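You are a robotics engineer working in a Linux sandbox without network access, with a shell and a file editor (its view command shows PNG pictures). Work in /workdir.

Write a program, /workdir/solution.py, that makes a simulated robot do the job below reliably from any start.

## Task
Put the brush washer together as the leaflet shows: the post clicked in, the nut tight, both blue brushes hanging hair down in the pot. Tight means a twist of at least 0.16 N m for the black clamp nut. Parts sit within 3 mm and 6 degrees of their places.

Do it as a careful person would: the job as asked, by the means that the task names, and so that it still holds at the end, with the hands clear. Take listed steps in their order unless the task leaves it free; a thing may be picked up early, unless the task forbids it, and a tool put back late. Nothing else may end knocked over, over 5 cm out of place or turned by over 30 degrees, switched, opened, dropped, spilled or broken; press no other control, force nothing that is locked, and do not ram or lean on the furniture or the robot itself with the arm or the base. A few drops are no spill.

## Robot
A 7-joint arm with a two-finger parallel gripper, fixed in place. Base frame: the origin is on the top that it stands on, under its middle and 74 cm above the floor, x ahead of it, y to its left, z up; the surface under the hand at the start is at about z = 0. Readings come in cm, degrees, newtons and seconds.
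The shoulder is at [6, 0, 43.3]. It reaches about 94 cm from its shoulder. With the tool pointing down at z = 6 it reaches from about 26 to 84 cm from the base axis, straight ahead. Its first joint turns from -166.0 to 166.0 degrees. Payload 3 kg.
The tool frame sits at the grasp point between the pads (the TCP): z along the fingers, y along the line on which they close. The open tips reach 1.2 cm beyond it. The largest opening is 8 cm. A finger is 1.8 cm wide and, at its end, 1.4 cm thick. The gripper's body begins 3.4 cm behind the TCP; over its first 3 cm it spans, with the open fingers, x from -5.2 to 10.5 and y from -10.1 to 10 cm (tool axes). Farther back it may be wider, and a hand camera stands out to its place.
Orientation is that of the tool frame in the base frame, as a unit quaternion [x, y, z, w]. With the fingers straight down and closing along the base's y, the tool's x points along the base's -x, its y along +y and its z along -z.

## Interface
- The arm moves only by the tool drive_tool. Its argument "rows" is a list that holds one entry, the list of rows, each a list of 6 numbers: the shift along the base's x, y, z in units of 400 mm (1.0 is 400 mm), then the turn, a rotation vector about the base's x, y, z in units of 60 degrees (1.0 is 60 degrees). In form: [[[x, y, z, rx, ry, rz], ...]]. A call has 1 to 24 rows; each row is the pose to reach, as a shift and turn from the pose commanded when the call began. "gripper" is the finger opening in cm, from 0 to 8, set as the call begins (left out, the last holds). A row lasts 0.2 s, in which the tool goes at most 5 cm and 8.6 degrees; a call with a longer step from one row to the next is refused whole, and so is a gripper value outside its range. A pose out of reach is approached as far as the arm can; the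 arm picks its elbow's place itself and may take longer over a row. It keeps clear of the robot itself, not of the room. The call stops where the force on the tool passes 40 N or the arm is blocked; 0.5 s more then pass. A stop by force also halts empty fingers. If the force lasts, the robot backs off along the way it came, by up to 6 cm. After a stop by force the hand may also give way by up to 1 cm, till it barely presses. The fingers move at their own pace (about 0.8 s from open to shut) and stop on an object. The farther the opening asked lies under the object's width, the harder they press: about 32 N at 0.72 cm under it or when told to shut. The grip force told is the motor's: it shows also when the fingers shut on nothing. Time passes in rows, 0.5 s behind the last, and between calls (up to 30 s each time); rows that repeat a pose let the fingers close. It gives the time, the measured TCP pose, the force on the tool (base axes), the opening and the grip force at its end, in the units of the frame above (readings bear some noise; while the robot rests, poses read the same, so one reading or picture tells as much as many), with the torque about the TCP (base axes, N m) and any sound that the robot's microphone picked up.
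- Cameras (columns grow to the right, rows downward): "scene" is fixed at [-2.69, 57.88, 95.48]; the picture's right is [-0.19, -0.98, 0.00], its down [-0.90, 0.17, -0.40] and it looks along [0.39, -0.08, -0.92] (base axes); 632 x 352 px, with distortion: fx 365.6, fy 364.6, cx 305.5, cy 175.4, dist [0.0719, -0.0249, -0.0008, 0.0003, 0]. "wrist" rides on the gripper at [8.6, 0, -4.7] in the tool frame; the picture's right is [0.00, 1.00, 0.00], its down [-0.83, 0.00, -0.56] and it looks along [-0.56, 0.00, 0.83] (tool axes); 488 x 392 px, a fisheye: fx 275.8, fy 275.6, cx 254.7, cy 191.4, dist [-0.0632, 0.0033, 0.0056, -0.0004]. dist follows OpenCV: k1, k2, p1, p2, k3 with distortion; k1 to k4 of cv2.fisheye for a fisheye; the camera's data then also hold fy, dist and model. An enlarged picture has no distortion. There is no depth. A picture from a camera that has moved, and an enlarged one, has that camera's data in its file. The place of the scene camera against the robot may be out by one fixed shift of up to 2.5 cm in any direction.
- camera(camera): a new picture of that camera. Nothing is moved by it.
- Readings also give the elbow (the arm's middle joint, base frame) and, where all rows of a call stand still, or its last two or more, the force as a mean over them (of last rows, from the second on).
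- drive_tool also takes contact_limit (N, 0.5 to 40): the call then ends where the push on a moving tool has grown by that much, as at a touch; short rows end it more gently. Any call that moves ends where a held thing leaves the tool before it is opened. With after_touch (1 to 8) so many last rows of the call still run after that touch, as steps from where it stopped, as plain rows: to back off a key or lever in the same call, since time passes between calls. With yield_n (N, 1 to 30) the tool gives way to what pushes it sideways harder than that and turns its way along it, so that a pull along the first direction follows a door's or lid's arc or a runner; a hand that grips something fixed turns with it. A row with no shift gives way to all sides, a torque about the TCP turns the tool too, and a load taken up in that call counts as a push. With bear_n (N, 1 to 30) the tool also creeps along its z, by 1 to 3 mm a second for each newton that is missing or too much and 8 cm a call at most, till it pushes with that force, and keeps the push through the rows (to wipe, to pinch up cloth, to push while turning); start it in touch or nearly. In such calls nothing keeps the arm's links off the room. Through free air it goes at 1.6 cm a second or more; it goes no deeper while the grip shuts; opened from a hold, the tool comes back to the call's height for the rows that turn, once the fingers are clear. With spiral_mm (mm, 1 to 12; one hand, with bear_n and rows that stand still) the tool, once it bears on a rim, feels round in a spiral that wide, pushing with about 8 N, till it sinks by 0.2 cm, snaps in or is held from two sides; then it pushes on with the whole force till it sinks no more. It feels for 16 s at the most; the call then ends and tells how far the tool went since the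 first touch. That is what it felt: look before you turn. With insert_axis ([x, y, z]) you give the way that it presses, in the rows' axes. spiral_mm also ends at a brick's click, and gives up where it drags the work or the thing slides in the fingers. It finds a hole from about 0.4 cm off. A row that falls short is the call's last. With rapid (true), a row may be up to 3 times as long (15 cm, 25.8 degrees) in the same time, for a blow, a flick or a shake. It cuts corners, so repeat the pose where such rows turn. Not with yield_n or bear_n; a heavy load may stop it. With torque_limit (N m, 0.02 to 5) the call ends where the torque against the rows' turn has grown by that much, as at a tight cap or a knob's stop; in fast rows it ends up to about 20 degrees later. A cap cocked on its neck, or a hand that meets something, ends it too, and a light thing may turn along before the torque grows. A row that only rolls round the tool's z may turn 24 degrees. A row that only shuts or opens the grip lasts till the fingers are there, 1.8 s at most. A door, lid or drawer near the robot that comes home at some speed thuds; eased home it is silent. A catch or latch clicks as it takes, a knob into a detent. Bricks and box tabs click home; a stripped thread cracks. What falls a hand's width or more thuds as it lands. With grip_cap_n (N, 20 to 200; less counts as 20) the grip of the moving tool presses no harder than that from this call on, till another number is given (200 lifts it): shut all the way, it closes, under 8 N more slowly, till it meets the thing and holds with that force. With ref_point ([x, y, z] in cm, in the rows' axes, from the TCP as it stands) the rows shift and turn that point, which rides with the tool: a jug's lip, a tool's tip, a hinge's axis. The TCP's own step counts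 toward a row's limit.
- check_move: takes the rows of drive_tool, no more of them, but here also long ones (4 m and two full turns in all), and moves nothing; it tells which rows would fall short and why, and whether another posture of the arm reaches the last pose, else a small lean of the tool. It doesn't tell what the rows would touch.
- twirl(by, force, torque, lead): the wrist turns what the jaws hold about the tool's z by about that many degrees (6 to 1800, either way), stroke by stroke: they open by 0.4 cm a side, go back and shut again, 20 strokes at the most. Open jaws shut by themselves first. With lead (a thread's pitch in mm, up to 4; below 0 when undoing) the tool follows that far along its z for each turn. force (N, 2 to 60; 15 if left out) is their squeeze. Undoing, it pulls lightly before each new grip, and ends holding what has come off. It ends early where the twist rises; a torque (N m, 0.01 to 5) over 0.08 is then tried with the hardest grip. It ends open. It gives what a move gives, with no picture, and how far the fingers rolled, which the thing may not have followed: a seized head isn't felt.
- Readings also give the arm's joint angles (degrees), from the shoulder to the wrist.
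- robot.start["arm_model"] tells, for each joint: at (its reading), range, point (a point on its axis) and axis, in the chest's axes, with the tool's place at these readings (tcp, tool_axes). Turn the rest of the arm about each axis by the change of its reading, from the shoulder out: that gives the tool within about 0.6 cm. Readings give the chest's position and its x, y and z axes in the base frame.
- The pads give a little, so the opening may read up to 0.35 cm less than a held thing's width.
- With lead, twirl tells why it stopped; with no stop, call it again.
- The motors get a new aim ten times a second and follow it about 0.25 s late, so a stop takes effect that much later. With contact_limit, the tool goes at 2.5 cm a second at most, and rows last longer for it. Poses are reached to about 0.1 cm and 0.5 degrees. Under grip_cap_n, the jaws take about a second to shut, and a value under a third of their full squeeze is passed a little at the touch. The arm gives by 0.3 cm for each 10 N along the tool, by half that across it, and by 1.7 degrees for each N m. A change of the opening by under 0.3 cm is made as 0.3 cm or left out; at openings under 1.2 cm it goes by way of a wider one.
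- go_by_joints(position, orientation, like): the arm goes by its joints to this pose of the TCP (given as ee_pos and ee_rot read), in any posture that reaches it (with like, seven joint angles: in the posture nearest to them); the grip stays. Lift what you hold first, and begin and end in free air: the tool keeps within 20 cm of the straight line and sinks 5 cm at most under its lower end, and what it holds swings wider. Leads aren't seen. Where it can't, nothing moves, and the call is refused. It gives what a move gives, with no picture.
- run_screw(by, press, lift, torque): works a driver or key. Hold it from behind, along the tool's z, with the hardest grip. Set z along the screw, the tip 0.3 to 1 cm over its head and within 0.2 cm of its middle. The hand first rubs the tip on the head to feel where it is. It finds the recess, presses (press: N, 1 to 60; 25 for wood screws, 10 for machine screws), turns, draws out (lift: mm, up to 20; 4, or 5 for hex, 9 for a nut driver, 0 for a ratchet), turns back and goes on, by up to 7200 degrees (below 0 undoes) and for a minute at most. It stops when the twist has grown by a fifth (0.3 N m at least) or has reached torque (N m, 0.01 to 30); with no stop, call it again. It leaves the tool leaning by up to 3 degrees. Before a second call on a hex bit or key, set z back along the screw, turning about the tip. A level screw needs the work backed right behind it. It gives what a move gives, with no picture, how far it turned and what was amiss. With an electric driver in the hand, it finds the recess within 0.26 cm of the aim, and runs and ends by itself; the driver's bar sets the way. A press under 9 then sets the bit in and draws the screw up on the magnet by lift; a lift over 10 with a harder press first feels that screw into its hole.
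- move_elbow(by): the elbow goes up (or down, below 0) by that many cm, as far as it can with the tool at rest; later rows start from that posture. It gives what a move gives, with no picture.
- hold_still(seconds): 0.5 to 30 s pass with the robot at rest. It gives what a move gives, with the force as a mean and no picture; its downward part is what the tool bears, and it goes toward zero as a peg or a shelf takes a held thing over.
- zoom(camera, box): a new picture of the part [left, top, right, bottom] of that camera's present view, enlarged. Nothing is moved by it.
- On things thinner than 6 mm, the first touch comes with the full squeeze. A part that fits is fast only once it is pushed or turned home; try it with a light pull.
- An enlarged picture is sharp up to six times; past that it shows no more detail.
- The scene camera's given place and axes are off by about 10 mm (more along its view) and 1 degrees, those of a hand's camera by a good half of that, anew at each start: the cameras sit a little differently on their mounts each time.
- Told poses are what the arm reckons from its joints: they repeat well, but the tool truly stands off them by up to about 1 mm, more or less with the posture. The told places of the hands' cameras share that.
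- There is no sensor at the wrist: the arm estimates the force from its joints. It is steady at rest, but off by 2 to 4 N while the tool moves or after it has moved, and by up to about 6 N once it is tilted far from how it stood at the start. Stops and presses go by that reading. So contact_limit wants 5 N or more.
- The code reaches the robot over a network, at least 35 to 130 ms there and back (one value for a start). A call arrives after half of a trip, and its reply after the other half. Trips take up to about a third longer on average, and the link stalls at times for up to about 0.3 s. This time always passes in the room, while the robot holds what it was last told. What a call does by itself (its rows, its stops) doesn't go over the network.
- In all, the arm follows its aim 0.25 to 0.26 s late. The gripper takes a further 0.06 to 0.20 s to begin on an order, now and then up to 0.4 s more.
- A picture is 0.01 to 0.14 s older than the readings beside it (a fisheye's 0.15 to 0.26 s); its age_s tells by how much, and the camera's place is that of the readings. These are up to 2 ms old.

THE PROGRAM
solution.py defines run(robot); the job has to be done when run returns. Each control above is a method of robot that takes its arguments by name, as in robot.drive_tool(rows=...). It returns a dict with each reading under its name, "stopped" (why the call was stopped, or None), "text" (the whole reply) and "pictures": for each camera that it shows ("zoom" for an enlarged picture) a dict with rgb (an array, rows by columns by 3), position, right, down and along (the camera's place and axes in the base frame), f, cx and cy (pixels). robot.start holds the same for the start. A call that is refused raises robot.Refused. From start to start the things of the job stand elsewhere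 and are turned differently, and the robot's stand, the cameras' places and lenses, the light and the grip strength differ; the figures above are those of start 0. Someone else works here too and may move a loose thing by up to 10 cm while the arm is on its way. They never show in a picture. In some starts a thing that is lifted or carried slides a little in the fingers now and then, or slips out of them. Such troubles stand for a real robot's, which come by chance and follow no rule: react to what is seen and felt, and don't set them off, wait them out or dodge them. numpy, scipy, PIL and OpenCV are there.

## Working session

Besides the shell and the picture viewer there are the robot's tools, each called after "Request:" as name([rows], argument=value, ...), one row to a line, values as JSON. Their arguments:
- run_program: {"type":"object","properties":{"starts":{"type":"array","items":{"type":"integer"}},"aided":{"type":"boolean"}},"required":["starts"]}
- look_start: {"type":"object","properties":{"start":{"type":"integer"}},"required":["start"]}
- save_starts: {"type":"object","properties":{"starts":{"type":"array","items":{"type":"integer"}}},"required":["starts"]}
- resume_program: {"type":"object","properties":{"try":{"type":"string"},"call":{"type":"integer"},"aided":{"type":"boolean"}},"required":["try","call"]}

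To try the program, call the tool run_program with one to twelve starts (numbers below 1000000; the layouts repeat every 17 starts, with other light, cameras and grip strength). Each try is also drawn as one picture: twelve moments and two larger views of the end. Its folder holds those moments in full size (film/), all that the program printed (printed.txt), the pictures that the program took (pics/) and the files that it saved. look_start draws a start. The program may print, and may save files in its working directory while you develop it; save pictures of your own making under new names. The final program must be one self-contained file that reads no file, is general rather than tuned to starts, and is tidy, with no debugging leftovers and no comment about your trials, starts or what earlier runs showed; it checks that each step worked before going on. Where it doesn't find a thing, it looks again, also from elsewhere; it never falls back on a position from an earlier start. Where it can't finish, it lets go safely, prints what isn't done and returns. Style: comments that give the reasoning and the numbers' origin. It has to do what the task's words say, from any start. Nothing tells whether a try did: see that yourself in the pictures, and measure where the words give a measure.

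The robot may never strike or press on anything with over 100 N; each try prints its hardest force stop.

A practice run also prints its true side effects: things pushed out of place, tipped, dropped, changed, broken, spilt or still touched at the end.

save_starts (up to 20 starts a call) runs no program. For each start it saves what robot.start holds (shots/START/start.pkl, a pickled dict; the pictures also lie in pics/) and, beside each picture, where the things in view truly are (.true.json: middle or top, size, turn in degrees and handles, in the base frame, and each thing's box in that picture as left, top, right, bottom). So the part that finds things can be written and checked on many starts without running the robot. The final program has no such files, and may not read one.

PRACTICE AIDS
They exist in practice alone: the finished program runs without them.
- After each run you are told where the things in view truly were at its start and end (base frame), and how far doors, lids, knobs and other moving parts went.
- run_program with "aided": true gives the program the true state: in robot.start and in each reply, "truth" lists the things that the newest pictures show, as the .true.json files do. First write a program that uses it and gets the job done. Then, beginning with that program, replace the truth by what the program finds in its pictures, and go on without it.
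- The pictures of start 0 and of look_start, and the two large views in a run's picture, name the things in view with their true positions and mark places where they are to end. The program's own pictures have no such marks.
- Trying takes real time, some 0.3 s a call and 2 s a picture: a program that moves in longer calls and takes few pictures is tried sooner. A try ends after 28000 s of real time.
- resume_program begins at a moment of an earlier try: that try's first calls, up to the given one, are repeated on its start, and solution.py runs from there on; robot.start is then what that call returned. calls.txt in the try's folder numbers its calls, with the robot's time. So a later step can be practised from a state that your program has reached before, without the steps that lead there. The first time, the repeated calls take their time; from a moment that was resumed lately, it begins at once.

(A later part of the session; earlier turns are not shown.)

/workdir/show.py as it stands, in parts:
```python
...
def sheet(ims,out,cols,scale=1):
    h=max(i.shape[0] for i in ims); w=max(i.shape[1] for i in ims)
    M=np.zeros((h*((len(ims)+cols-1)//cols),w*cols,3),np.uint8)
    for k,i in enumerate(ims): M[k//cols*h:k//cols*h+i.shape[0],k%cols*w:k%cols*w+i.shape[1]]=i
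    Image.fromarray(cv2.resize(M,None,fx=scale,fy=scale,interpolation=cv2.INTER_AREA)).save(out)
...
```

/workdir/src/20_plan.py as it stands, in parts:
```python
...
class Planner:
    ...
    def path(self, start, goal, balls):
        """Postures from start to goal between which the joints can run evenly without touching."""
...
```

```bash
cd /workdir && cat src/20_plan.py src/30_arm.py && cat dev_collect.py
```

```text
# ---------------------------------------------------------------- the arm's shape, postures and paths

FINGER_REACH, FINGER_HALF = 1.2, 0.9     # the tips beyond the TCP, and half a finger's width

# The hand as balls in the tool frame: body, the block on its back, camera and stalk, flange, wrist.
HAND_BALLS = np.array(
    [(x, y, -4.4, 1.0) for x in (-2, 0, 2) for y in np.linspace(-9.1, 9.1, 11)]
    + [(0, y, z, 3.1) for y in (-7.2, -3.6, 0, 3.6, 7.2) for z in (-6.8, -11.0)]
    + [(-4.2, y, z, 1.0) for y in (-1.2, 1.2) for z in (-4.6, -7.2)]
    + [(9.0, 0, -5.3, 2.1), (6.3, 0, -6.8, 1.2), (4.0, 0, -7.8, 1.2)]
    + [(0, 0, -13.7, 5.0), (0, 0, -19.5, 5.5), (0, 0, -23.5, 5.5)])
HAND_MARGIN, ARM_MARGIN = 0.5, 1.5       # least room; the elbow's place is less certain than the hand's


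def finger_balls(opening):
    half = opening / 2
    one = [(x, half + y, z, 0.45) for x in (-0.5, 0.5) for y in (0.45, 0.95) for z in (0.75, -0.3)]
    one = np.array(one + [(0, half + 1.4, -1.5, 0.9), (0, half + 1.9, -2.8, 0.9)])
    return np.r_[one, one * (1, -1, 1, 1)]


class Planner:
    """Kinematics from the arm's model, and the choice of postures and paths that keep clear."""

    def __init__(self, start, world):
        model, axes = start["arm_model"], np.array(start["chest axes"])
        self.world = world
        self.zero = np.radians(model["at"])
        self.low, self.high = np.radians(model["range"]).T
        self.points = np.array(model["point"]) @ axes + start["chest position"]
        self.axes = unit(np.array(model["axis"]) @ axes)
        self.cross = np.cross(np.eye(3), self.axes[:, None])
        self.tool = shift(*(np.array(model["tcp"]) @ axes + start["chest position"]))
        self.tool[:3, :3] = Rotation.from_matrix((np.array(model["tool_axes"]) @ axes).T).as_matrix()
        self.shoulder = self.points[1]
        self.random = np.random.default_rng(0)

    def forward(self, joints):
        """Tool poses, and each joint's point and axis, for a stack of postures."""
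        count = len(joints)
        pose = np.tile(np.eye(4), (count, 1, 1))
        points, axes = np.zeros((2, count, 7, 3))
        for j, (point, axis, cross) in enumerate(zip(self.points, self.axes, self.cross)):
            points[:, j] = pose[:, :3, :3] @ point + pose[:, :3, 3]
            axes[:, j] = pose[:, :3, :3] @ axis
            angle = (joints[:, j] - self.zero[j])[:, None, None]
            pose[:, :3, :3] = pose[:, :3, :3] @ (np.eye(3) + np.sin(angle) * cross
                                                 + (1 - np.cos(angle)) * (cross @ cross))
            pose[:, :3, 3] = points[:, j] - pose[:, :3, :3] @ point
        return pose @ self.tool, points, axes

    def solve(self, poses, joints, rounds=45, relax=1.0):
        """Damped least-squares postures for the poses, and whether each is reached.

        With relax, the spare freedom draws the joints off their ends and the elbow upright."""
        arm = 30.0                       # cm that count as much as one radian
        middle, half = (self.low + self.high) / 2, (self.high - self.low) / 2
        for count in range(rounds + 1):
            now, points, axes = self.forward(joints)
            error = np.c_[(poses[:, :3, 3] - now[:, :3, 3]) / arm,
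                          rotation_vectors(poses[:, :3, :3] @ now[:, :3, :3].swapaxes(1, 2))]
            if count == rounds:
                return joints, np.linalg.norm(error, axis=1) * arm < 0.1
            columns = np.concatenate([np.cross(axes, now[:, None, :3, 3] - points) / arm, axes], 2)
            jacobian = columns.swapaxes(1, 2)
            drift = -0.3 * ((joints - middle) / half) ** 9
            drift[:, 2] -= 0.05 * joints[:, 2]
            drift *= relax * (count < rounds - 8)
            wanted = error[..., None] - jacobian @ drift[..., None]
            step = drift + (columns @ np.linalg.solve(jacobian @ columns + 1e-3 * np.eye(6), wanted))[..., 0]
            step /= np.maximum(np.abs(step).max(1, keepdims=True) / 0.4, 1)
            joints = np.clip(joints + step, self.low + 0.04, self.high - 0.04)

    def room(self, poses, balls, skip=()):
        """The least distance between the things and balls that ride on each of the poses."""
        centres = balls[:, :3] @ poses[:, :3, :3].swapaxes(1, 2) + poses[:, None, :3, 3]
        return (self.world.distance(centres, skip) - balls[:, 3]).min(1)

    def arm_room(self, points, axes):
        """The same for elbow, forearm and wrist, whose strut lies to one side of the sixth joint."""
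        elbow, wrist, along, side = points[:, 3], points[:, 4], axes[:, 4], axes[:, 5]
        centres = np.stack([elbow, wrist - 30 * along, wrist - 22 * along, wrist - 14 * along + 7 * side,
                            wrist - 7 * along + 8 * side, wrist + 7 * side, wrist], 1)
        return (self.world.distance(centres) - (8, 6.5, 6, 4.5, 4.5, 5.5, 6)).min(1)

    def strain(self, joints):
        """A cost for postures near a joint's end, near the stretched arm or with the elbow swung out."""
        spare = np.degrees(np.minimum(joints - self.low, self.high - joints))
        stretch = np.maximum(60 - np.degrees(joints[:, 3]), 0)       # the arm is straight at 27
        return ((np.maximum(15 - spare, 0) / 7) ** 2).sum(1) + (stretch / 11) ** 2 \
            + 0.4 * np.abs(joints[:, 2]) + 0.2 * np.abs(joints[:, 4])

    def rate(self, moves, joints, opening, skip=(), load=None):
        """Costs (inf where it can't be done) and first postures of moves, each a run of tool poses.

        The fingers, and a load, may touch the things named in skip."""
        moves = np.array(moves)
        count, steps = moves.shape[:2]
        flat = moves.reshape(-1, 4, 4)
        room = self.room(flat, HAND_BALLS) - HAND_MARGIN
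        near = finger_balls(opening) if load is None else np.r_[finger_balls(opening), load]
        fingers = self.room(flat, near, (*skip, "table"))
        room = np.minimum(room, np.where(fingers > 0, 1.5 + fingers, -1)).reshape(count, steps).min(1)
        costs, postures = np.full(count, np.inf), np.zeros((count, 7))
        free = np.flatnonzero(room > 0)
        if not len(free):
            return costs, postures

        # Seeds: the wrist straight or rolled to either side, the last joint at either side of its middle.
        seeds = np.array([(0, 0.3, 0, 2.1, roll, 0.6 + 0.3 * abs(roll), last)
                          for roll in (0, 1.3, -1.3) for last in (-2.4, -0.8, 0.8)])
        index = np.repeat(free, len(seeds))
        trial = np.tile(seeds, (len(free), 1))
        wrist = moves[index, -1, :3, 3] - 20 * moves[index, -1, :3, 2] - self.shoulder
        trial[:, 0] = np.arctan2(wrist[:, 1], wrist[:, 0])
        trial, reached = self.solve(moves[index, steps // 2], trial)
        index, trial = index[reached], trial[reached]
        if not len(index):
            return costs, postures
        first, reached = self.solve(moves[index, 0], trial, 15, 0)
        trial, strain, least = first, 0, room[index]
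        for step in range(steps):
            trial, there = self.solve(moves[index, step], trial, 10, 0)
            reached &= there
            strain = np.maximum(strain, self.strain(trial))
            least = np.minimum(least, self.arm_room(*self.forward(trial)[1:]) - ARM_MARGIN)
        cost = strain + 0.5 * np.maximum(3 - least, 0) ** 2 + 0.15 * np.abs(first - joints).sum(1)
        for i in np.flatnonzero(reached & (least > 0)):
            if cost[i] < costs[index[i]]:
                costs[index[i]], postures[index[i]] = cost[i], first[i]
        return costs, postures

    def path(self, start, goal, balls):
        """Postures from start to goal between which the joints can run evenly without touching."""
        def room(joints):
            poses, points, axes = self.forward(joints)
            return np.minimum(self.room(poses, balls), self.arm_room(points, axes) - 1), poses

        ends = np.array([start, goal])
        end_room, end_poses = room(ends)

        def clear(a, b, margin):
            # The margin wanted on the way narrows to what there is at the two ends.
            joints = np.linspace(a, b, int(np.abs(a - b).max() / 0.03) + 3)
            found, poses = room(joints)
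            away = np.linalg.norm(poses[:, None, :3, 3] - end_poses[:, :3, 3], axis=2)
            return (found >= np.minimum(margin, (0.8 * end_room - 0.1 + 0.15 * away).min(1))).all()

        # Stations on the way: both ends lifted, and postures with the hand high and drawn in.
        lifts = np.array([raised(pose, height) for pose in end_poses for height in (6, 13, 22)])
        lifted, reached = self.solve(lifts, np.repeat(ends, 3, 0), 20, 0)
        mix = self.random.random((45, 1))
        loose = start * mix + goal * (1 - mix) + self.random.normal(0, 0.25, (45, 7))
        loose[:, 1] -= self.random.uniform(0.1, 0.8, 45)
        own = np.repeat(ends, 4, 0)
        own[:, 1] -= np.tile((0.1, 0.2, 0.35, 0.55), 2)
        stations = np.clip(np.r_[lifted[reached], own, loose], self.low + 0.1, self.high - 0.1)
        nodes = np.r_[ends, stations[room(stations)[0] > 3]]
        lengths = np.linalg.norm((nodes[:, None] - nodes) * (1.5, 1.5, 1, 1, 0.6, 0.6, 0.3), axis=2)
        for margin in (4.0, 2.0):
            queue, done = [(0.0, 0.0, [0])], set()
            while queue:
                _, length, route = heapq.heappop(queue)
                here = route[-1]
                if here in done or (len(route) > 1 and not clear(nodes[route[-2]], nodes[here], margin)):
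                    continue
                if here == 1:
                    return nodes[route]
                done.add(here)
                for other in set(range(len(nodes))) - done:
                    further = length + lengths[here, other] + 0.1
                    heapq.heappush(queue, (further + lengths[other, 1], further, route + [other]))
        raise Setback("no clear way for the arm")


# ---------------------------------------------------------------- moving

class Arm:
    """Moves the robot and keeps track of its last readings and of the pose last commanded."""

    def __init__(self, robot, planner):
        self.robot, self.planner = robot, planner
        self.opening = 8.0
        self.load = None                 # balls of the held part, in the tool frame
        self.heard = ""
        self.note(robot.start)
        self.aim = self.pose

    def note(self, reply):
        self.reply = reply
        self.pose = shift(*reply["ee_pos"])
        self.pose[:3, :3] = Rotation.from_quat(reply["ee_rot"]).as_matrix()
        self.joints = np.radians(reply["joint angles"])
        self.width = reply["width"]
        self.force = np.array(reply.get("mean force", reply["wrist_force"]))
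        self.heard += " " + str(reply.get("heard", ""))
        return reply

    def rows_to(self, goal, fractions):
        move = (goal[:3, 3] - self.aim[:3, 3]) / 40
        spin = np.degrees(rotation_vectors(goal[:3, :3] @ self.aim[:3, :3].T)) / 60
        return [[(np.r_[move, spin] * fraction).tolist() for fraction in fractions]]

    def line(self, goal, step=3.0, rest=0, **options):
        """Goes straight to the pose, step cm a row, and rests there; False if it was stopped."""
        while True:
            angle = np.degrees(np.linalg.norm(rotation_vectors(goal[:3, :3] @ self.aim[:3, :3].T)))
            count = max(int(np.ceil(max(gap(goal, self.aim) / step, angle / 6))), 1)
            now = min(count, 24 - rest)
            fractions = [(i + 1) / count for i in range(now)] + [1.0] * (rest if now == count else 0)
            rows = self.rows_to(goal, fractions)
            if self.note(self.robot.drive_tool(rows=rows, **options))["stopped"]:
                self.aim = self.pose
                return False
            if now == count:
                self.aim = goal
                return True
            last = np.array(rows[0][-1])
            position = self.aim[:3, 3] + 40 * last[:3]
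            self.aim = turn(*(60 * last[3:])) @ self.aim
            self.aim[:3, 3] = position

    def grip(self, opening, **options):
        self.opening = opening
        self.note(self.robot.drive_tool(rows=[[[0.0] * 6]], gripper=opening, **options))
        return self.width

    def travel(self, goal, posture):
        """Goes to the pose, in that posture, by a path that keeps clear of everything known."""
        balls = np.r_[HAND_BALLS, finger_balls(self.width)]
        route = self.planner.path(self.joints, posture, balls if self.load is None else np.r_[balls, self.load])
        # Short legs keep the robot's own joint motion near the one that was checked.
        legs = np.concatenate([np.linspace(a, b, int(np.abs((b - a) * (1, 1, 1, 1, 1, 1, 0.5)).max() / 0.8) + 2)[1:]
                               for a, b in zip(route, route[1:])])
        poses = self.planner.forward(legs)[0]
        poses[-1] = goal
        for pose, joints in zip(poses, legs):
            try:
                reply = self.robot.go_by_joints(
                    position=pose[:3, 3].tolist(), like=np.degrees(joints).tolist(),
                    orientation=Rotation.from_matrix(pose[:3, :3]).as_quat().tolist())
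            except self.robot.Refused as refusal:
                raise Setback(f"the arm refused its way ({refusal})")
            self.note(reply)
            self.aim = self.pose if reply["stopped"] else pose
            if reply["stopped"] or gap(self.pose, pose) > 1:
                raise Setback(f"the arm was stopped on its way ({reply['stopped']})")


import pickle
def from_truth(world,truth,brushes):
    for t in truth:
        n=t['name']; x,y,z=t['centre']; yaw=t['yaw']
        if 'foot' in n: world['foot']=shift(x,y)@turn(z=yaw)
        elif 'pot' in n: world['pot']=shift(x,y)
        elif 'sieve' in n: world['sieve']=shift(x,y)
        elif 'hanger' in n: world['hanger']=shift(x,y)@turn(z=yaw)@shift(-4.05)
        elif 'post' in n: world['post']=shift(x,y,2)@turn(z=yaw); world['block']=shift(x,y)@turn(z=yaw)
        elif 'nut' in n: world['nut']=shift(x,y)
        elif 'rest' in n: world['rest']=shift(x,y)@turn(z=yaw)
        elif 'leaflet' in n: world['leaflet']=shift(x,y)@turn(z=yaw)@shift(0,-9.65)
        elif 'wash brush' in n:
            if all(np.hypot(x-a,y-b)>1 for a,b in brushes):
                brushes.append((x,y)); world[f'brush {len(brushes)}']=shift(x,y,1.6)@turn(z=yaw)@turn(x=90)
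def run(robot):
    world=World(); pl=Planner(robot.start,world); arm=Arm(robot,pl); log=[]; br=[]; T=list(robot.start['truth'])
    from_truth(world,T,br)
    def shot(n,box=None):
        r=robot.camera(camera='wrist') if box is None else robot.zoom(camera='wrist',box=box)
        log.append((n,list(r['pictures'].values())[0],{k:v for k,v in arm.reply.items() if k!='pictures'})); T.extend(r['truth']); from_truth(world,r['truth'],br)
    try:
        arm.line(raised(arm.aim,45-arm.aim[2,3]))
        d=world['foot'][:3,3]-pl.shoulder; az=np.degrees(np.arctan2(d[1],d[0]))
        for a in (az-35,az+35,az):
            P=shift(*pl.shoulder[:2],50)@turn(z=a)@shift(34)@fingers_down(180,15)
            c,q=pl.rate([[P]],arm.joints,8); print(a,c,np.degrees(q).round())
            try: arm.travel(P,q[0]); shot('over')
            except Setback as e: print(e)
        print({k:(v[:3,3].round(1),round(heading(v))) for k,v in world.items()})
        F=world['foot']@shift(z=1.8)
        for yaws,lean,dist in (((170,180,190,160,200),0,22),((250,265,280,235),-20,22),((90,75,105,60,45,20),0,26),((0,330,30,300,60,270),20,22)):
            M=[[shift(*F[:3,3])@fingers_down(az+y,l)@turn(y=-o)@shift(z=-dd)@turn(y=o)@shift(-8.6,0,4.7)] for y in yaws for l,o in((lean,max(12,lean+10) if lean>=0 else 15),) for dd in (dist,dist+5)]
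            c,q=pl.rate(M,arm.joints,8); i=c.argmin(); print(c.round(1))
            if np.isfinite(c[i]):
                try: arm.travel(M[i][0],q[i]); arm.line(arm.aim,rest=1); shot('cal'); print(np.degrees(q[i]).round(),arm.reply['joint angles'],arm.reply['clock'])
                except Setback as e: print(e)
    finally: pickle.dump((log,T,dict(world)),open('log.pkl','wb'))
```

```bash
cd /workdir && cat meas.py m2.py show.py mont.py
```

```text
import pickle,numpy as np,cv2
from scipy.spatial.transform import Rotation as Rot
from scipy.optimize import least_squares
from PIL import Image
np.set_printoptions(precision=3,suppress=True,linewidth=200)
RM=np.c_[[0,1,0],[-.8273,0,-.5617],[-.5617,0,.8273]]; RM=Rot.from_matrix(RM).as_matrix()
TM=np.array([8.58,0,-4.75])
class V:
    def __init__(s,pic,rd):
        s.pic=pic; s.rgb=pic['rgb']; s.img=cv2.GaussianBlur(np.sqrt(pic['rgb'].astype(np.float32)/255),(0,0),.7)
        s.Rc=Rot.from_matrix(np.c_[pic['right'],pic['down'],pic['along']]).as_matrix(); s.Rt=s.Rc@RM.T; s.pt=np.array(rd['ee_pos'])
    def pose(s,c): return s.pt+s.Rt@(TM+c[3:6]), s.Rc@Rot.from_rotvec(c[:3]).as_matrix()
    def proj(s,P,c):
        C,R=s.pose(c); d=(P-C)@R; p=s.pic
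        if p.get('model')=='fisheye':
            r=np.hypot(d[...,0],d[...,1]); th=np.arctan2(r,d[...,2]); k=p['dist']
            g=th*(1+k[0]*th**2+k[1]*th**4+k[2]*th**6+k[3]*th**8)/r
        else: g=1/d[...,2]
        o=(c[6:8] if 'model' in p else c[8:10]) if len(c)>6 else (-.5 if 'model' in p else 0)
        return np.stack([p['cx']+p['f']*g*d[...,0],p['cy']+p.get('fy',p['f'])*g*d[...,1]],-1)+o
    def back(s,uv,z,c):
        C,R=s.pose(c); p=s.pic; d=R@np.array([(uv[0]-p['cx'])/p['f'],(uv[1]-p['cy'])/p['f'],1]); return C+d*(z-C[2])/d[2]
    def snap(s,uv,n,w):
        t=np.c_[-n[:,1],n[:,0]]; k=np.arange(-w,w+.1,.5)
        X=uv[:,None,None]+n[:,None,None]*k[None,:,None,None]+t[:,None,None]*np.arange(-2,3)[None,None,:,None]
        X=X.astype(np.float32).reshape(len(uv),-1,2)
        pr=cv2.remap(s.img,X[...,0],X[...,1],cv2.INTER_LINEAR,borderMode=cv2.BORDER_REPLICATE).reshape(len(uv),len(k),5,3).mean(2)
        g=np.linalg.norm(pr[:,2:]-pr[:,:-2],axis=2); k=k[1:-1]
        i=g.argmax(1).clip(1,len(k)-2); r=np.arange(len(uv)); a,b,c=g[r,i-1],g[r,i],g[r,i+1]
        d=k[i]+.25*(a-c)/np.minimum(a-2*b+c,-1e-9); ok=(b>=a)&(b>=c)&(b>.01)
        h,wd=s.rgb.shape[:2]; ok&=(uv>3).all(1)&(uv[:,0]<wd-4)&(uv[:,1]<h-4)
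        return d,ok
def seg(a,b,n=12):
    a=np.array(a,float);b=np.array(b,float);t=np.linspace(.08,.92,n)[:,None]
    return np.stack([a+(b-a)*t,a+(b-a)*(t+.001)],1)
def poly(pts,z,n=12): return np.concatenate([seg([*pts[i],z],[*pts[(i+1)%len(pts)],z],n) for i in range(len(pts))])
def rect(cx,cy,hx,hy,z,n=12): return poly([(cx-hx,cy-hy),(cx+hx,cy-hy),(cx+hx,cy+hy),(cx-hx,cy+hy)],z,n)
def circ(cx,cy,r,z,n=40):
    a=np.linspace(0,2*np.pi,n,endpoint=False)[:,None]+[0,.001]
    return np.stack([cx+r*np.cos(a),cy+r*np.sin(a),z+0*a],-1)
def place(E,x,y,yaw,z=0): return E@Rot.from_euler('z',yaw).as_matrix().T+[x,y,z]
def fit(views,model,x0,ws,fs=.5):
    x=np.array(x0,float)
    for w in ws:
        obs=[]
        for v in views:
            E,c=model(x,v); u=v.proj(E,c); t=u[:,1]-u[:,0]; t/=np.linalg.norm(t,axis=1)[:,None]; n=np.c_[-t[:,1],t[:,0]]
            d,ok=v.snap(u[:,0],n,w); obs.append((u[:,0]+n*d[:,None],n,ok))
        def res(x,split=False):
            o=[]
            for v,(q,n,ok) in zip(views,obs):
                E,c=model(x,v); o.append(((v.proj(E[:,0],c)-q)*n).sum(1)[ok])
            return o if split else np.concatenate(o)
        x=least_squares(res,x,loss='cauchy',f_scale=max(fs,w/6),x_scale='jac').x
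    print('res',[round(float(np.median(np.abs(r))),2) for r in res(x,True)])
    return x
def draw(v,E,c,k=2):
    im=cv2.resize(v.rgb,None,fx=k,fy=k,interpolation=cv2.INTER_CUBIC)
    for u in v.proj(E[:,0],c):
        if np.abs(u).max()<5000: cv2.circle(im,tuple(int(round(a)) for a in ((u+.5)*k-.5)*8),8,(255,0,255),-1,cv2.LINE_AA,3)
    return im
def sheet(ims,out,cols):
    h=max(i.shape[0] for i in ims); w=max(i.shape[1] for i in ims)
    M=np.zeros((h*((len(ims)+cols-1)//cols),w*cols,3),np.uint8)
    for k,i in enumerate(ims): M[k//cols*h:k//cols*h+i.shape[0],k%cols*w:k%cols*w+i.shape[1]]=i
    Image.fromarray(M).save(out)
L=pickle.load(open('runs/004_start0/log.pkl','rb'))+pickle.load(open('runs/003_start0/log.pkl','rb'))
W=[V(p,r) for n,p,r in L]
from meas import *
names=[n for n,p,r in L]
fv=[W[i] for i,n in enumerate(names) if n[:4]=='foot']
x=np.load('tmp/cal.npy')
def m0(x,v): return place(rect(0,0,7.8+x[14],5.2+x[14],1.8,40),*x[6:9],x[9]),np.r_[x[:6],x[10:14]]
x=fit(fv,m0,np.r_[x,-.5,-.5,0,0,0],[6,4,2,2]); print(np.degrees(x[:3]),x[3:])
def m0(x,v): return place(rect(0,0,7.8,5.2,1.8,40),*x[6:9],x[9]),x[:6]
x=fit(fv,m0,x[:10],[6,4,2,2]); print(np.degrees(x[:3]),x[3:]); np.save('tmp/cal.npy',x); c=x[:6]
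# rectified pictures with a grid
def ortho(v,o,u,w,half,k,grid):
    o=np.array(o,float);u=np.array(u,float);w=np.array(w,float)
    a=np.arange(-half[0],half[0],1/k); b=np.arange(-half[1],half[1],1/k)
    P=o+a[None,:,None]*u+b[:,None,None]*w; X=v.proj(P,c).astype('f4')
    im=cv2.remap(v.rgb,X[...,0],X[...,1],cv2.INTER_CUBIC)
    for ax,h in enumerate(half):
        for t in np.arange(-int(h/grid),int(h/grid)+1)*grid:
            i=int(round((t+h)*k)); 
            if ax==0: cv2.line(im,(i,0),(i,12),(0,0,255)); cv2.putText(im,'%g'%round(t,2),(i-8,24),0,.35,(0,0,255))
            else: cv2.line(im,(0,i),(12,i),(0,0,255)); cv2.putText(im,'%g'%round(t,2),(14,i+4),0,.35,(0,0,255))
    return im
def e(a): a=np.radians(a); return np.array([np.cos(a),np.sin(a),0])
if __name__=='__main__':
    Z=np.array([0,0,-1.])
    ims=[ortho(W[i],[*(x[6:8]-5.5*e(np.degrees(x[8]))[:2]),1.8+x[9]],e(np.degrees(x[8])),e(np.degrees(x[8])-90),(1.2,1.2),200,.2) for i in (2,8)]
    ims+=[ortho(W[15],[25.1,62,12.5+x[9]]+e(208)*d,e(118),Z,(1.2,2),200,.2) for d in(0,.8)]
    sheet(ims,'tmp/a.png',4)
    ims=[ortho(W[21],[39.2,23.1,1.6+x[9]],e(97),e(7),(9,1.5),100,.5),ortho(W[25],[39.2,23.1,1.6+x[9]],e(97),e(7),(9,1.5),100,.5),ortho(W[21],[44,23.7,1.6+x[9]],e(97),e(7),(9,1.5),100,.5),ortho(W[-1],[29.5,77.6,1+x[9]],e(-120),e(-210),(6,3.5),100,.5)]
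    sheet(ims,'tmp/b.png',1)
import sys,pickle,cv2,numpy as np
from PIL import Image
def sheet(ims,out,cols,scale=1):
    h=max(i.shape[0] for i in ims); w=max(i.shape[1] for i in ims)
    M=np.zeros((h*((len(ims)+cols-1)//cols),w*cols,3),np.uint8)
    for k,i in enumerate(ims): M[k//cols*h:k//cols*h+i.shape[0],k%cols*w:k%cols*w+i.shape[1]]=i
    Image.fromarray(cv2.resize(M,None,fx=scale,fy=scale,interpolation=cv2.INTER_AREA)).save(out)
if __name__=='__main__':
    L=pickle.load(open(sys.argv[1]+'/log.pkl','rb')); ims=[]
    for i,(n,p,r) in enumerate(L):
        if len(sys.argv)>3 and not any(k in n for k in sys.argv[3:]): continue
        if n=='p': continue
        im=p['rgb'].copy(); cv2.putText(im,f'{i} {n}',(60,20),0,.6,(255,0,255),2); ims.append(im)
    sheet(ims,'tmp/a.png',4,float(sys.argv[2]))
import sys
from PIL import Image
def mont(fs,out,cols=2,scale=1.0):
    ims=[Image.open(f).convert('RGB') for f in fs]
    ims=[i.resize((int(i.width*scale),int(i.height*scale)),Image.LANCZOS) for i in ims]
    w=max(i.width for i in ims);h=max(i.height for i in ims)
    rows=(len(ims)+cols-1)//cols
    M=Image.new('RGB',(w*cols,h*rows))
    for k,i in enumerate(ims): M.paste(i,((k%cols)*w,(k//cols)*h))
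    M.save(out)
if __name__=='__main__':
    mont(sys.argv[4:],sys.argv[1],int(sys.argv[2]),float(sys.argv[3]))
```

```bash
cd /workdir && cat > tmp/v1.py <<'E'
import pickle,sys,cv2,numpy as np
sys.path.insert(0,'.')
from show import sheet
for nm,ks in (('a',(0,1,2)),('b',(3,4,5)),('c',(6,7,8))):
    ims=[]
    for k in ks:
        log,T,W=pickle.load(open(f'runs/007_start{k}/log.pkl','rb'))
        o=[p['rgb'].copy() for n,p,r in log if n=='over']
        while len(o)<3: o.append(np.zeros((392,488,3),np.uint8))
        for im in o: cv2.putText(im,str(k),(10,25),0,.8,(255,0,255),2)
        ims+=o[:3]
    sheet(ims,f'tmp/{nm}.png',3)
E
python3 tmp/v1.py; cat runs/007_start0/printed.txt | head -30
```

```text
33.461031576663444 [0.19787685] [[ 33. -29.   0. 135.   0.  89.  -0.]]
103.46103157666344 [inf] [[0. 0. 0. 0. 0. 0. 0.]]
the arm refused its way (it found no way there; nothing moved)
68.46103157666344 [0.59660426] [[ 69. -29.  -0. 135.  -0.  89.   0.]]
{'robot': (array([0., 0., 0.]), 0), 'foot': (array([25. , 48.1,  0. ]), 15), 'pot': (array([23.1, 23.1,  0. ]), 0), 'sieve': (array([52.4, 37.2,  0. ]), 0), 'hanger': (array([31.5, 81.1,  0. ]), -120), 'brush 1': (array([39.2, 23.1,  1.6]), 7), 'brush 2': (array([44. , 23.7,  1.6]), 7), 'post': (array([25.1, 62. ,  2. ]), -62), 'block': (array([25.1, 62. ,  0. ]), -62), 'nut': (array([39.4, 71.6,  0. ]), 0), 'rest': (array([41.7, 22.8,  0. ]), -83)}
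[0.4 0.3 0.4 0.3 0.4 0.4 0.4 0.4 0.4 0.3]
[ 65.  17.   3. 128.  -2.  35.   1.] [64.4, 17.2, 4.0, 128.0, -1.9, 35.0, 1.2] 15.7
[0.7 0.6 0.6 0.6 0.6 0.6 0.7 0.7]
[  58.   16.   -0.  132.   33.   39. -122.] [55.0, 16.1, 3.3, 131.3, 31.2, 39.1, -120.9] 21.2
[0.7 0.7 0.9 0.8 0.7 0.7 1.2 2.6 1.5 1.8 0.7 0.9]
[ 63.  16.   2. 132.  -1.  32.  72.] [63.0, 15.9, 2.0, 132.1, -0.9, 32.2, 72.2] 29.2
[1.  0.9 1.  0.9 0.6 0.7 0.8 0.7 0.4 0.3 0.6 0.6]
[ 66.  15.   0. 138.  47.  25.  75.] [64.6, 15.0, 1.6, 138.1, 45.8, 24.1, 75.9] 33.2
```

View /workdir/tmp/a.png

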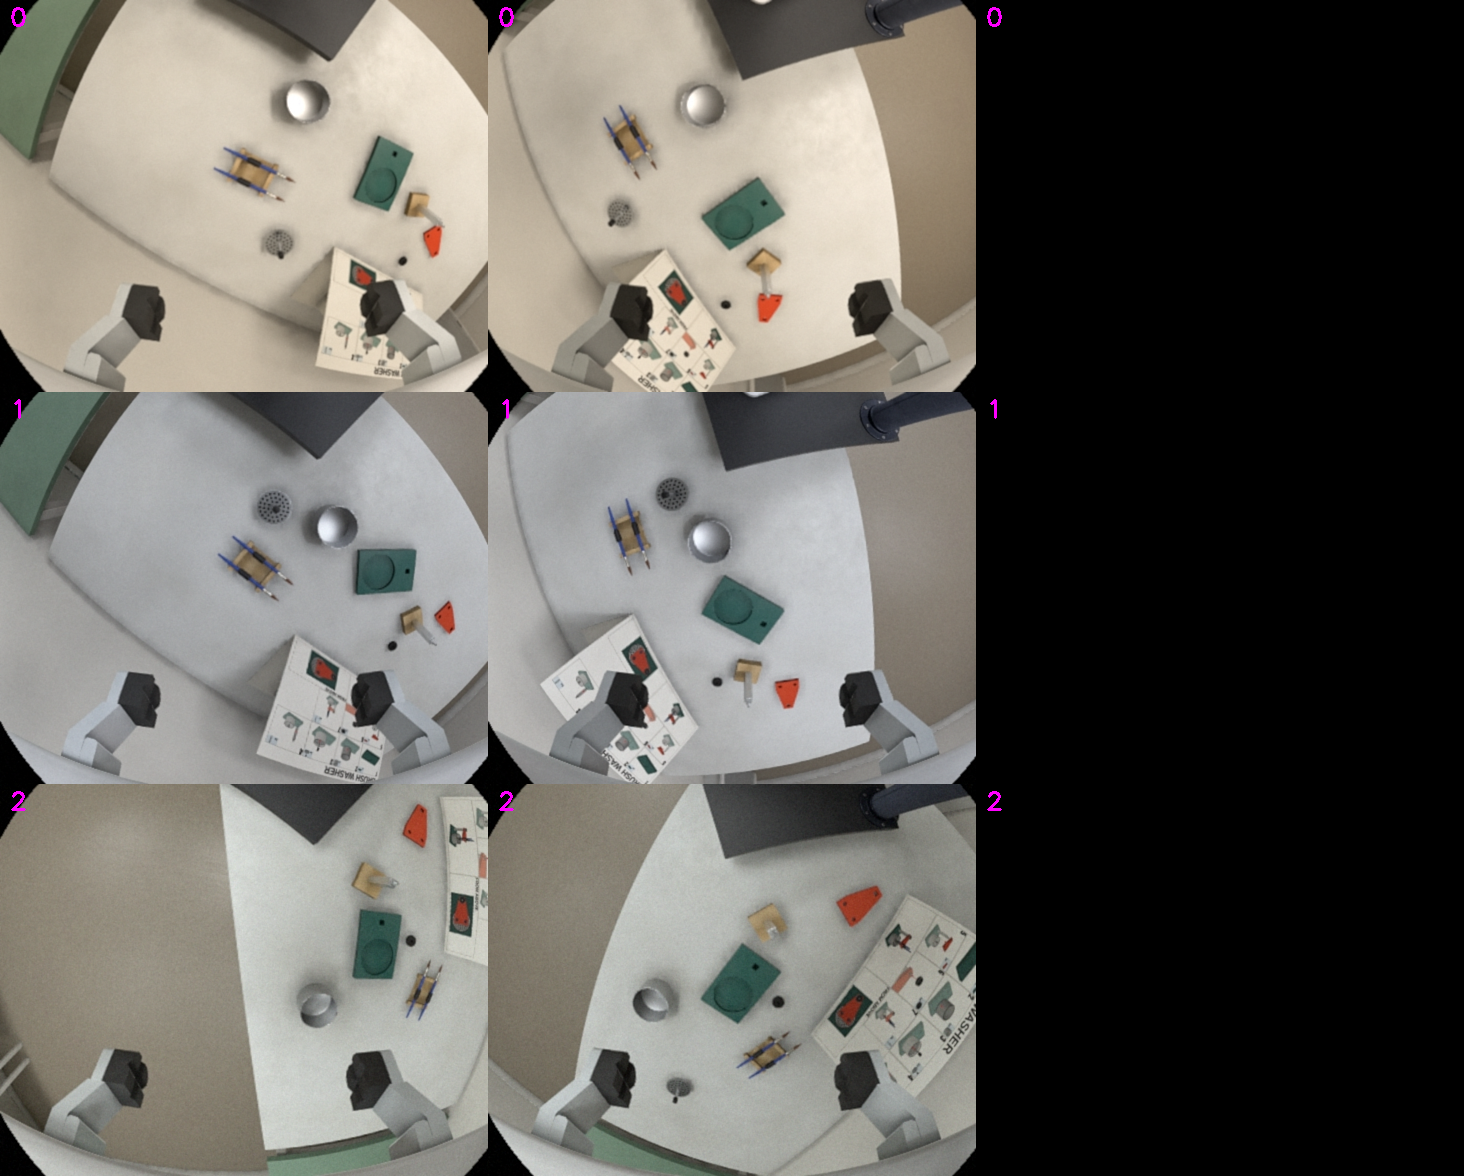

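View /workdir/tmp/b.png

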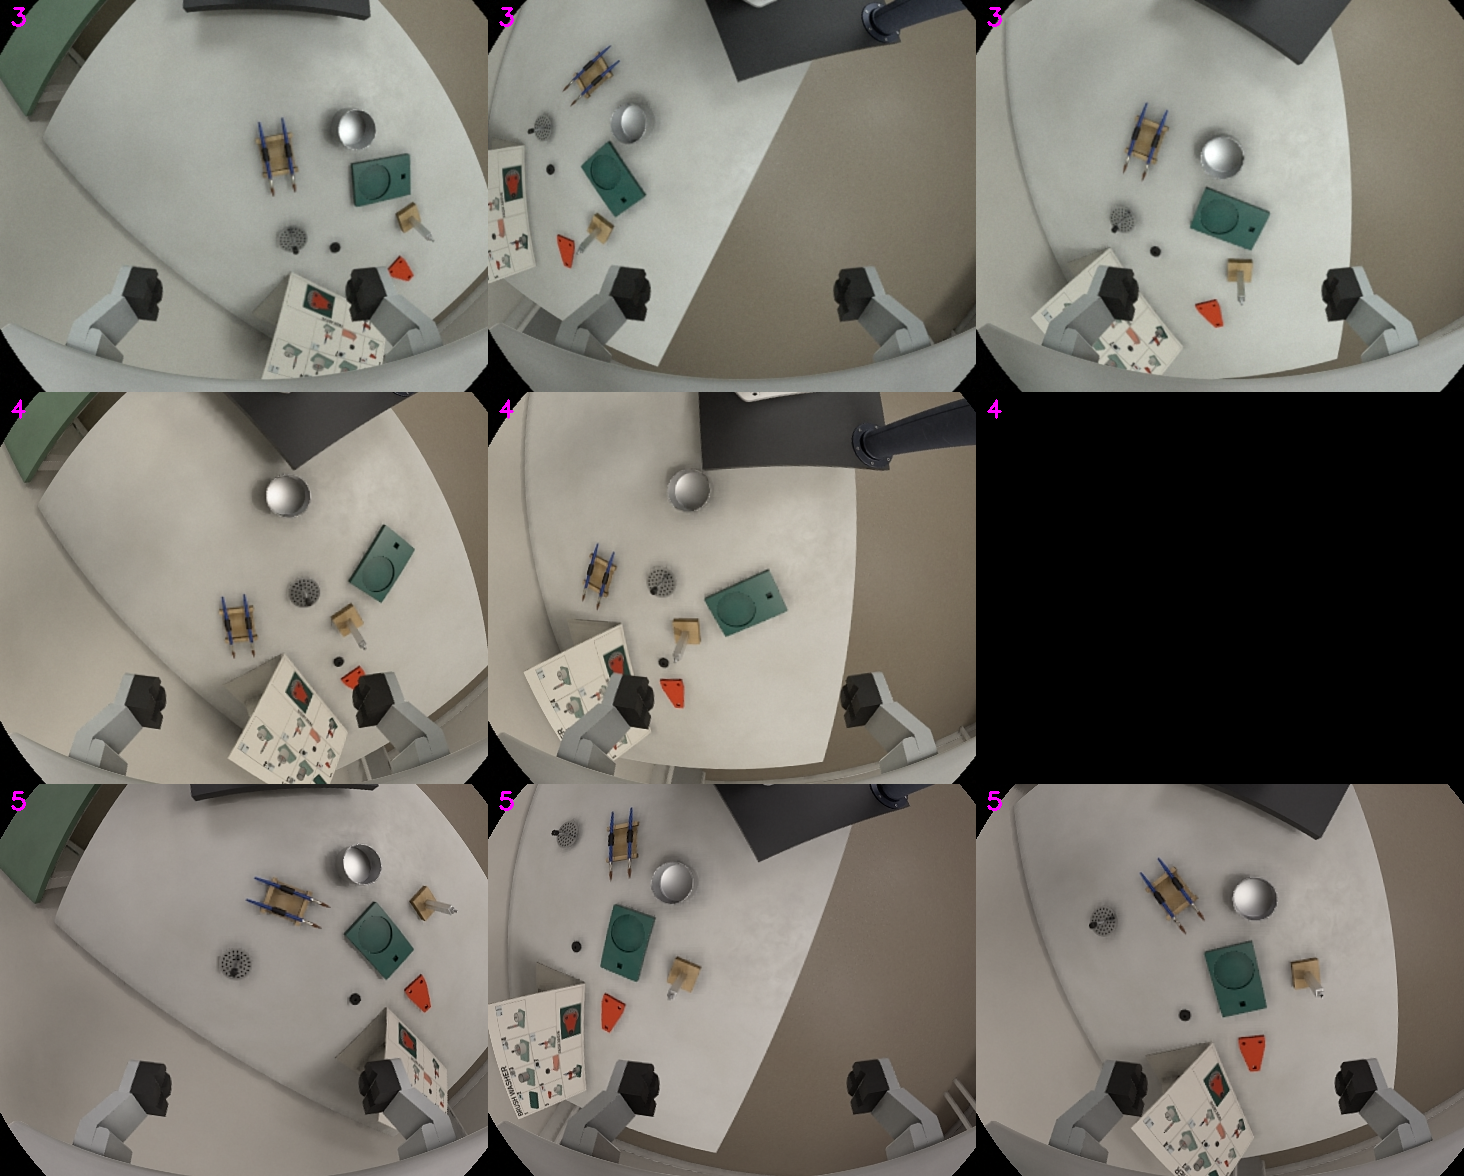

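View /workdir/tmp/c.png

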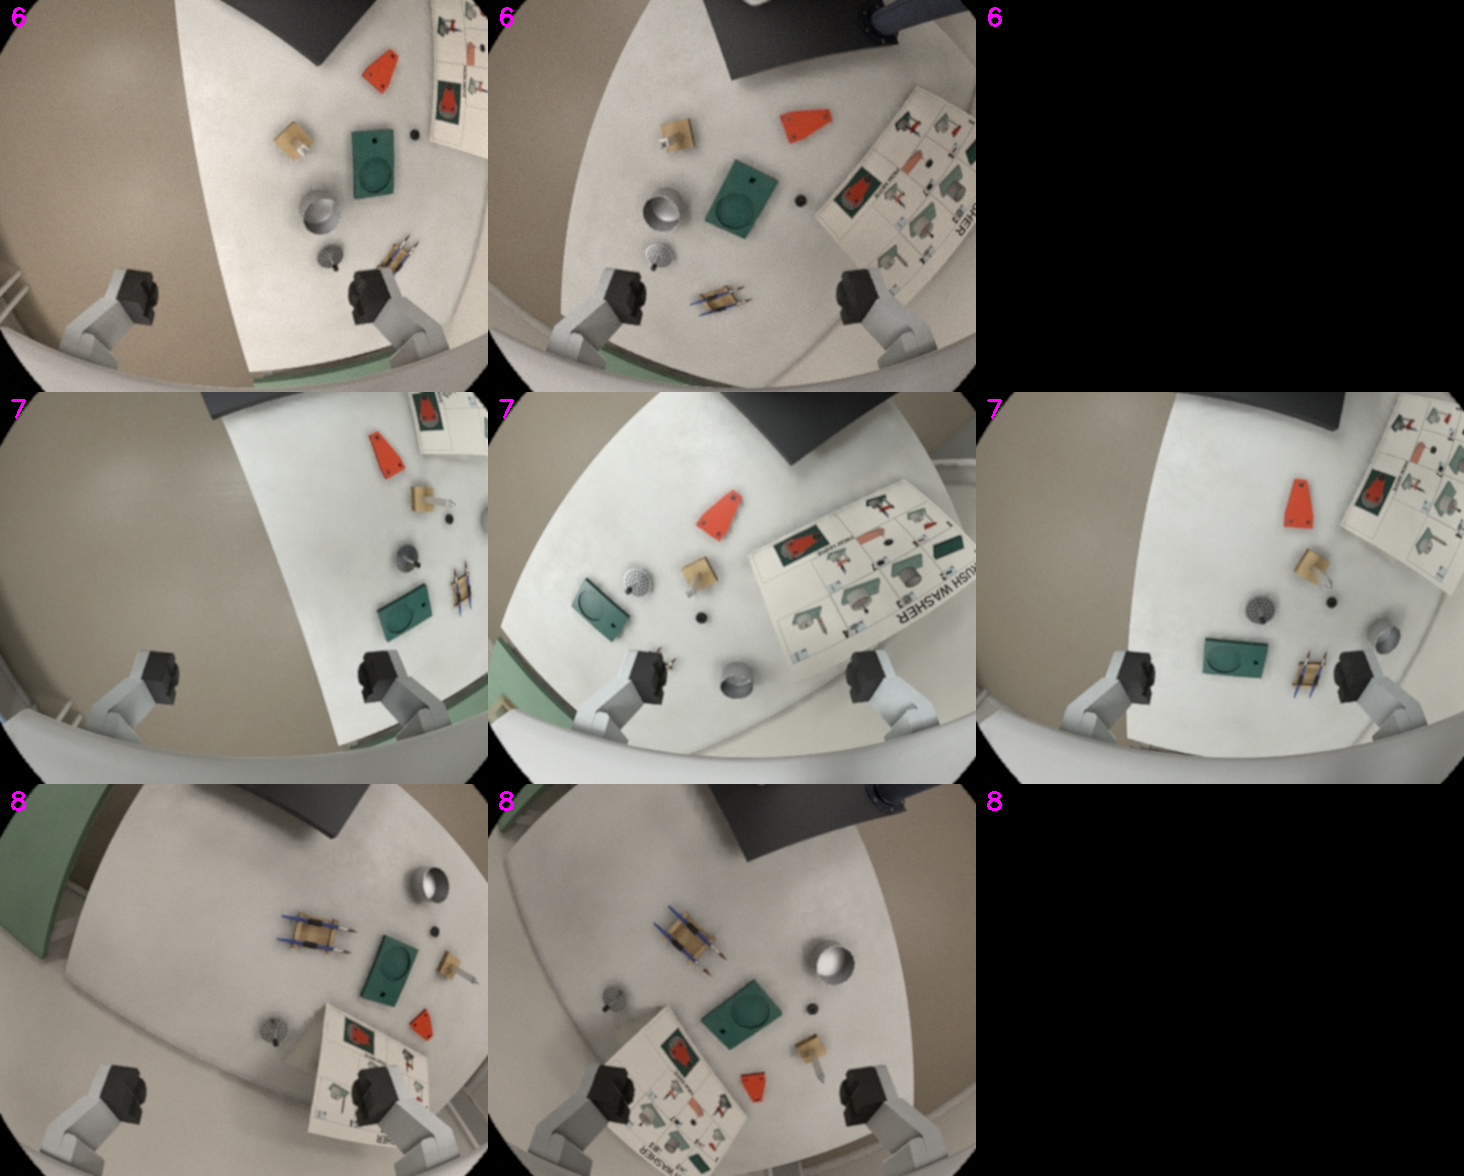

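```bash
cd /workdir && python3 - <<'E'
import pickle
for r in ('003','004','006'):
    L=pickle.load(open(f'runs/{r}_start0/log.pkl','rb'))
    print(r,[(i,n) for i,(n,p,rd) in enumerate(L)])
n,p,rd=L[3]
print({k:(v if k!='rgb' else v.shape) for k,v in p.items()}); print({k:v for k,v in rd.items() if k not in('truth',)})
E
python3 show.py runs/004_start0 0.7
```

```text
003 [(0, 'brush'), (1, 'brush_z'), (2, 'sieve'), (3, 'sieve_z'), (4, 'pot'), (5, 'pot_z'), (6, 'foot'), (7, 'foot_z'), (8, 'post'), (9, 'post_z'), (10, 'hanger'), (11, 'hanger_z')]
004 [(0, 'foot'), (1, 'foot_z'), (2, 'foot_z'), (3, 'foot'), (4, 'foot_z'), (5, 'foot_z'), (6, 'foot'), (7, 'foot_z'), (8, 'foot_z'), (9, 'foot'), (10, 'foot_z'), (11, 'foot_z'), (12, 'post'), (13, 'post_z'), (14, 'post'), (15, 'post_z'), (16, 'post'), (17, 'post_z'), (18, 'nut'), (19, 'nut_z'), (20, 'brush'), (21, 'brush_z'), (22, 'brush_z'), (23, 'brush_z'), (24, 'brush'), (25, 'brush_z'), (26, 'brush_z'), (27, 'brush_z'), (28, 'brush'), (29, 'brush_z'), (30, 'brush_z'), (31, 'brush_z'), (32, 'sieve'), (33, 'sieve_z'), (34, 'sieve'), (35, 'sieve_z'), (36, 'pot'), (37, 'pot_z'), (38, 'hand'), (39, 'hand')]
006 [(0, 'pot_pre'), (1, 'pot_pre_z'), (2, 'pot_held'), (3, 'pot_over'), (4, 'pot_done'), (5, 'sieve_pre'), (6, 'sieve_pre_z'), (7, 'sieve_held'), (8, 'sieve_held_z'), (9, 'sieve_over'), (10, 'sieve_done'), (11, 'post_pre'), (12, 'post_pre_z'), (13, 'post_pre_z'), (14, 'post_grip'), (15, 'post_held'), (16, 'post_held_z'), (17, 'post_over'), (18, 'post_over_z'), (19, 'post_in'), (20, 'post_in_z'), (21, 'p'), (22, 'p'), (23, 'p'), (24, 'post_home'), (25, 'post_home_z'), (26, 'post_done'), (27, 'post_done_z')]
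{'position': array([20.11, 42.53, 12.54]), 'right': array([-0.2594,  0.9658,  0.0038]), 'down': array([0.8007, 0.2129, 0.56  ]), 'along': array([ 0.54  ,  0.1483, -0.8285]), 'f': 275.8, 'cx': 254.7, 'cy': 191.4, 'fy': 275.6, 'dist': array([-0.0632,  0.0033,  0.0056, -0.0004]), 'model': 'fisheye', 'age_s': 0.225, 'rgb': (392, 488, 3)}
{'stopped': None, 'text': "clock: 13.8\nee_pos: [28.47, 44.75, 7.84]\nee_rot: [-0.131, 0.991, 0.002, -0.001]\nwrist_force: [0.7, 1.3, 1.1]\nmean force: [0.76, 1.38, 0.61]\nmoment: [-0.06, -0.1, 0.05]\nwidth: 0.0\ngripper_force: 24.7\njoint angles: [62.6, 35.4, 0.6, 132.3, -0.6, 12.2, 48.6]\nelbow: [17.52, 22.21, 64.31]\njoints allow a turn about the tool's z of: [120.0, -300.0]\nchest position: [0.02, 0.01, 43.3]\nchest axes: [[1.0, 0.0, 0.0], [0.0, 1.0, 0.0], [0.0, 0.0, 1.0]]", 'clock': 13.8, 'ee_pos': [28.47, 44.75, 7.84], 'ee_rot': [-0.131, 0.991, 0.002, -0.001], 'wrist_force': [0.7, 1.3, 1.1], 'mean force': [0.76, 1.38, 0.61], 'moment': [-0.06, -0.1, 0.05], 'width': 0.0, 'gripper_force': 24.7, 'joint angles': [62.6, 35.4, 0.6, 132.3, -0.6, 12.2, 48.6], 'elbow': [17.52, 22.21, 64.31], "joints allow a turn about the tool's z of": [120.0, -300.0], 'chest position': [0.02, 0.01, 43.3], 'chest axes': [[1.0, 0.0, 0.0], [0.0, 1.0, 0.0], [0.0, 0.0, 1.0]]}
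```

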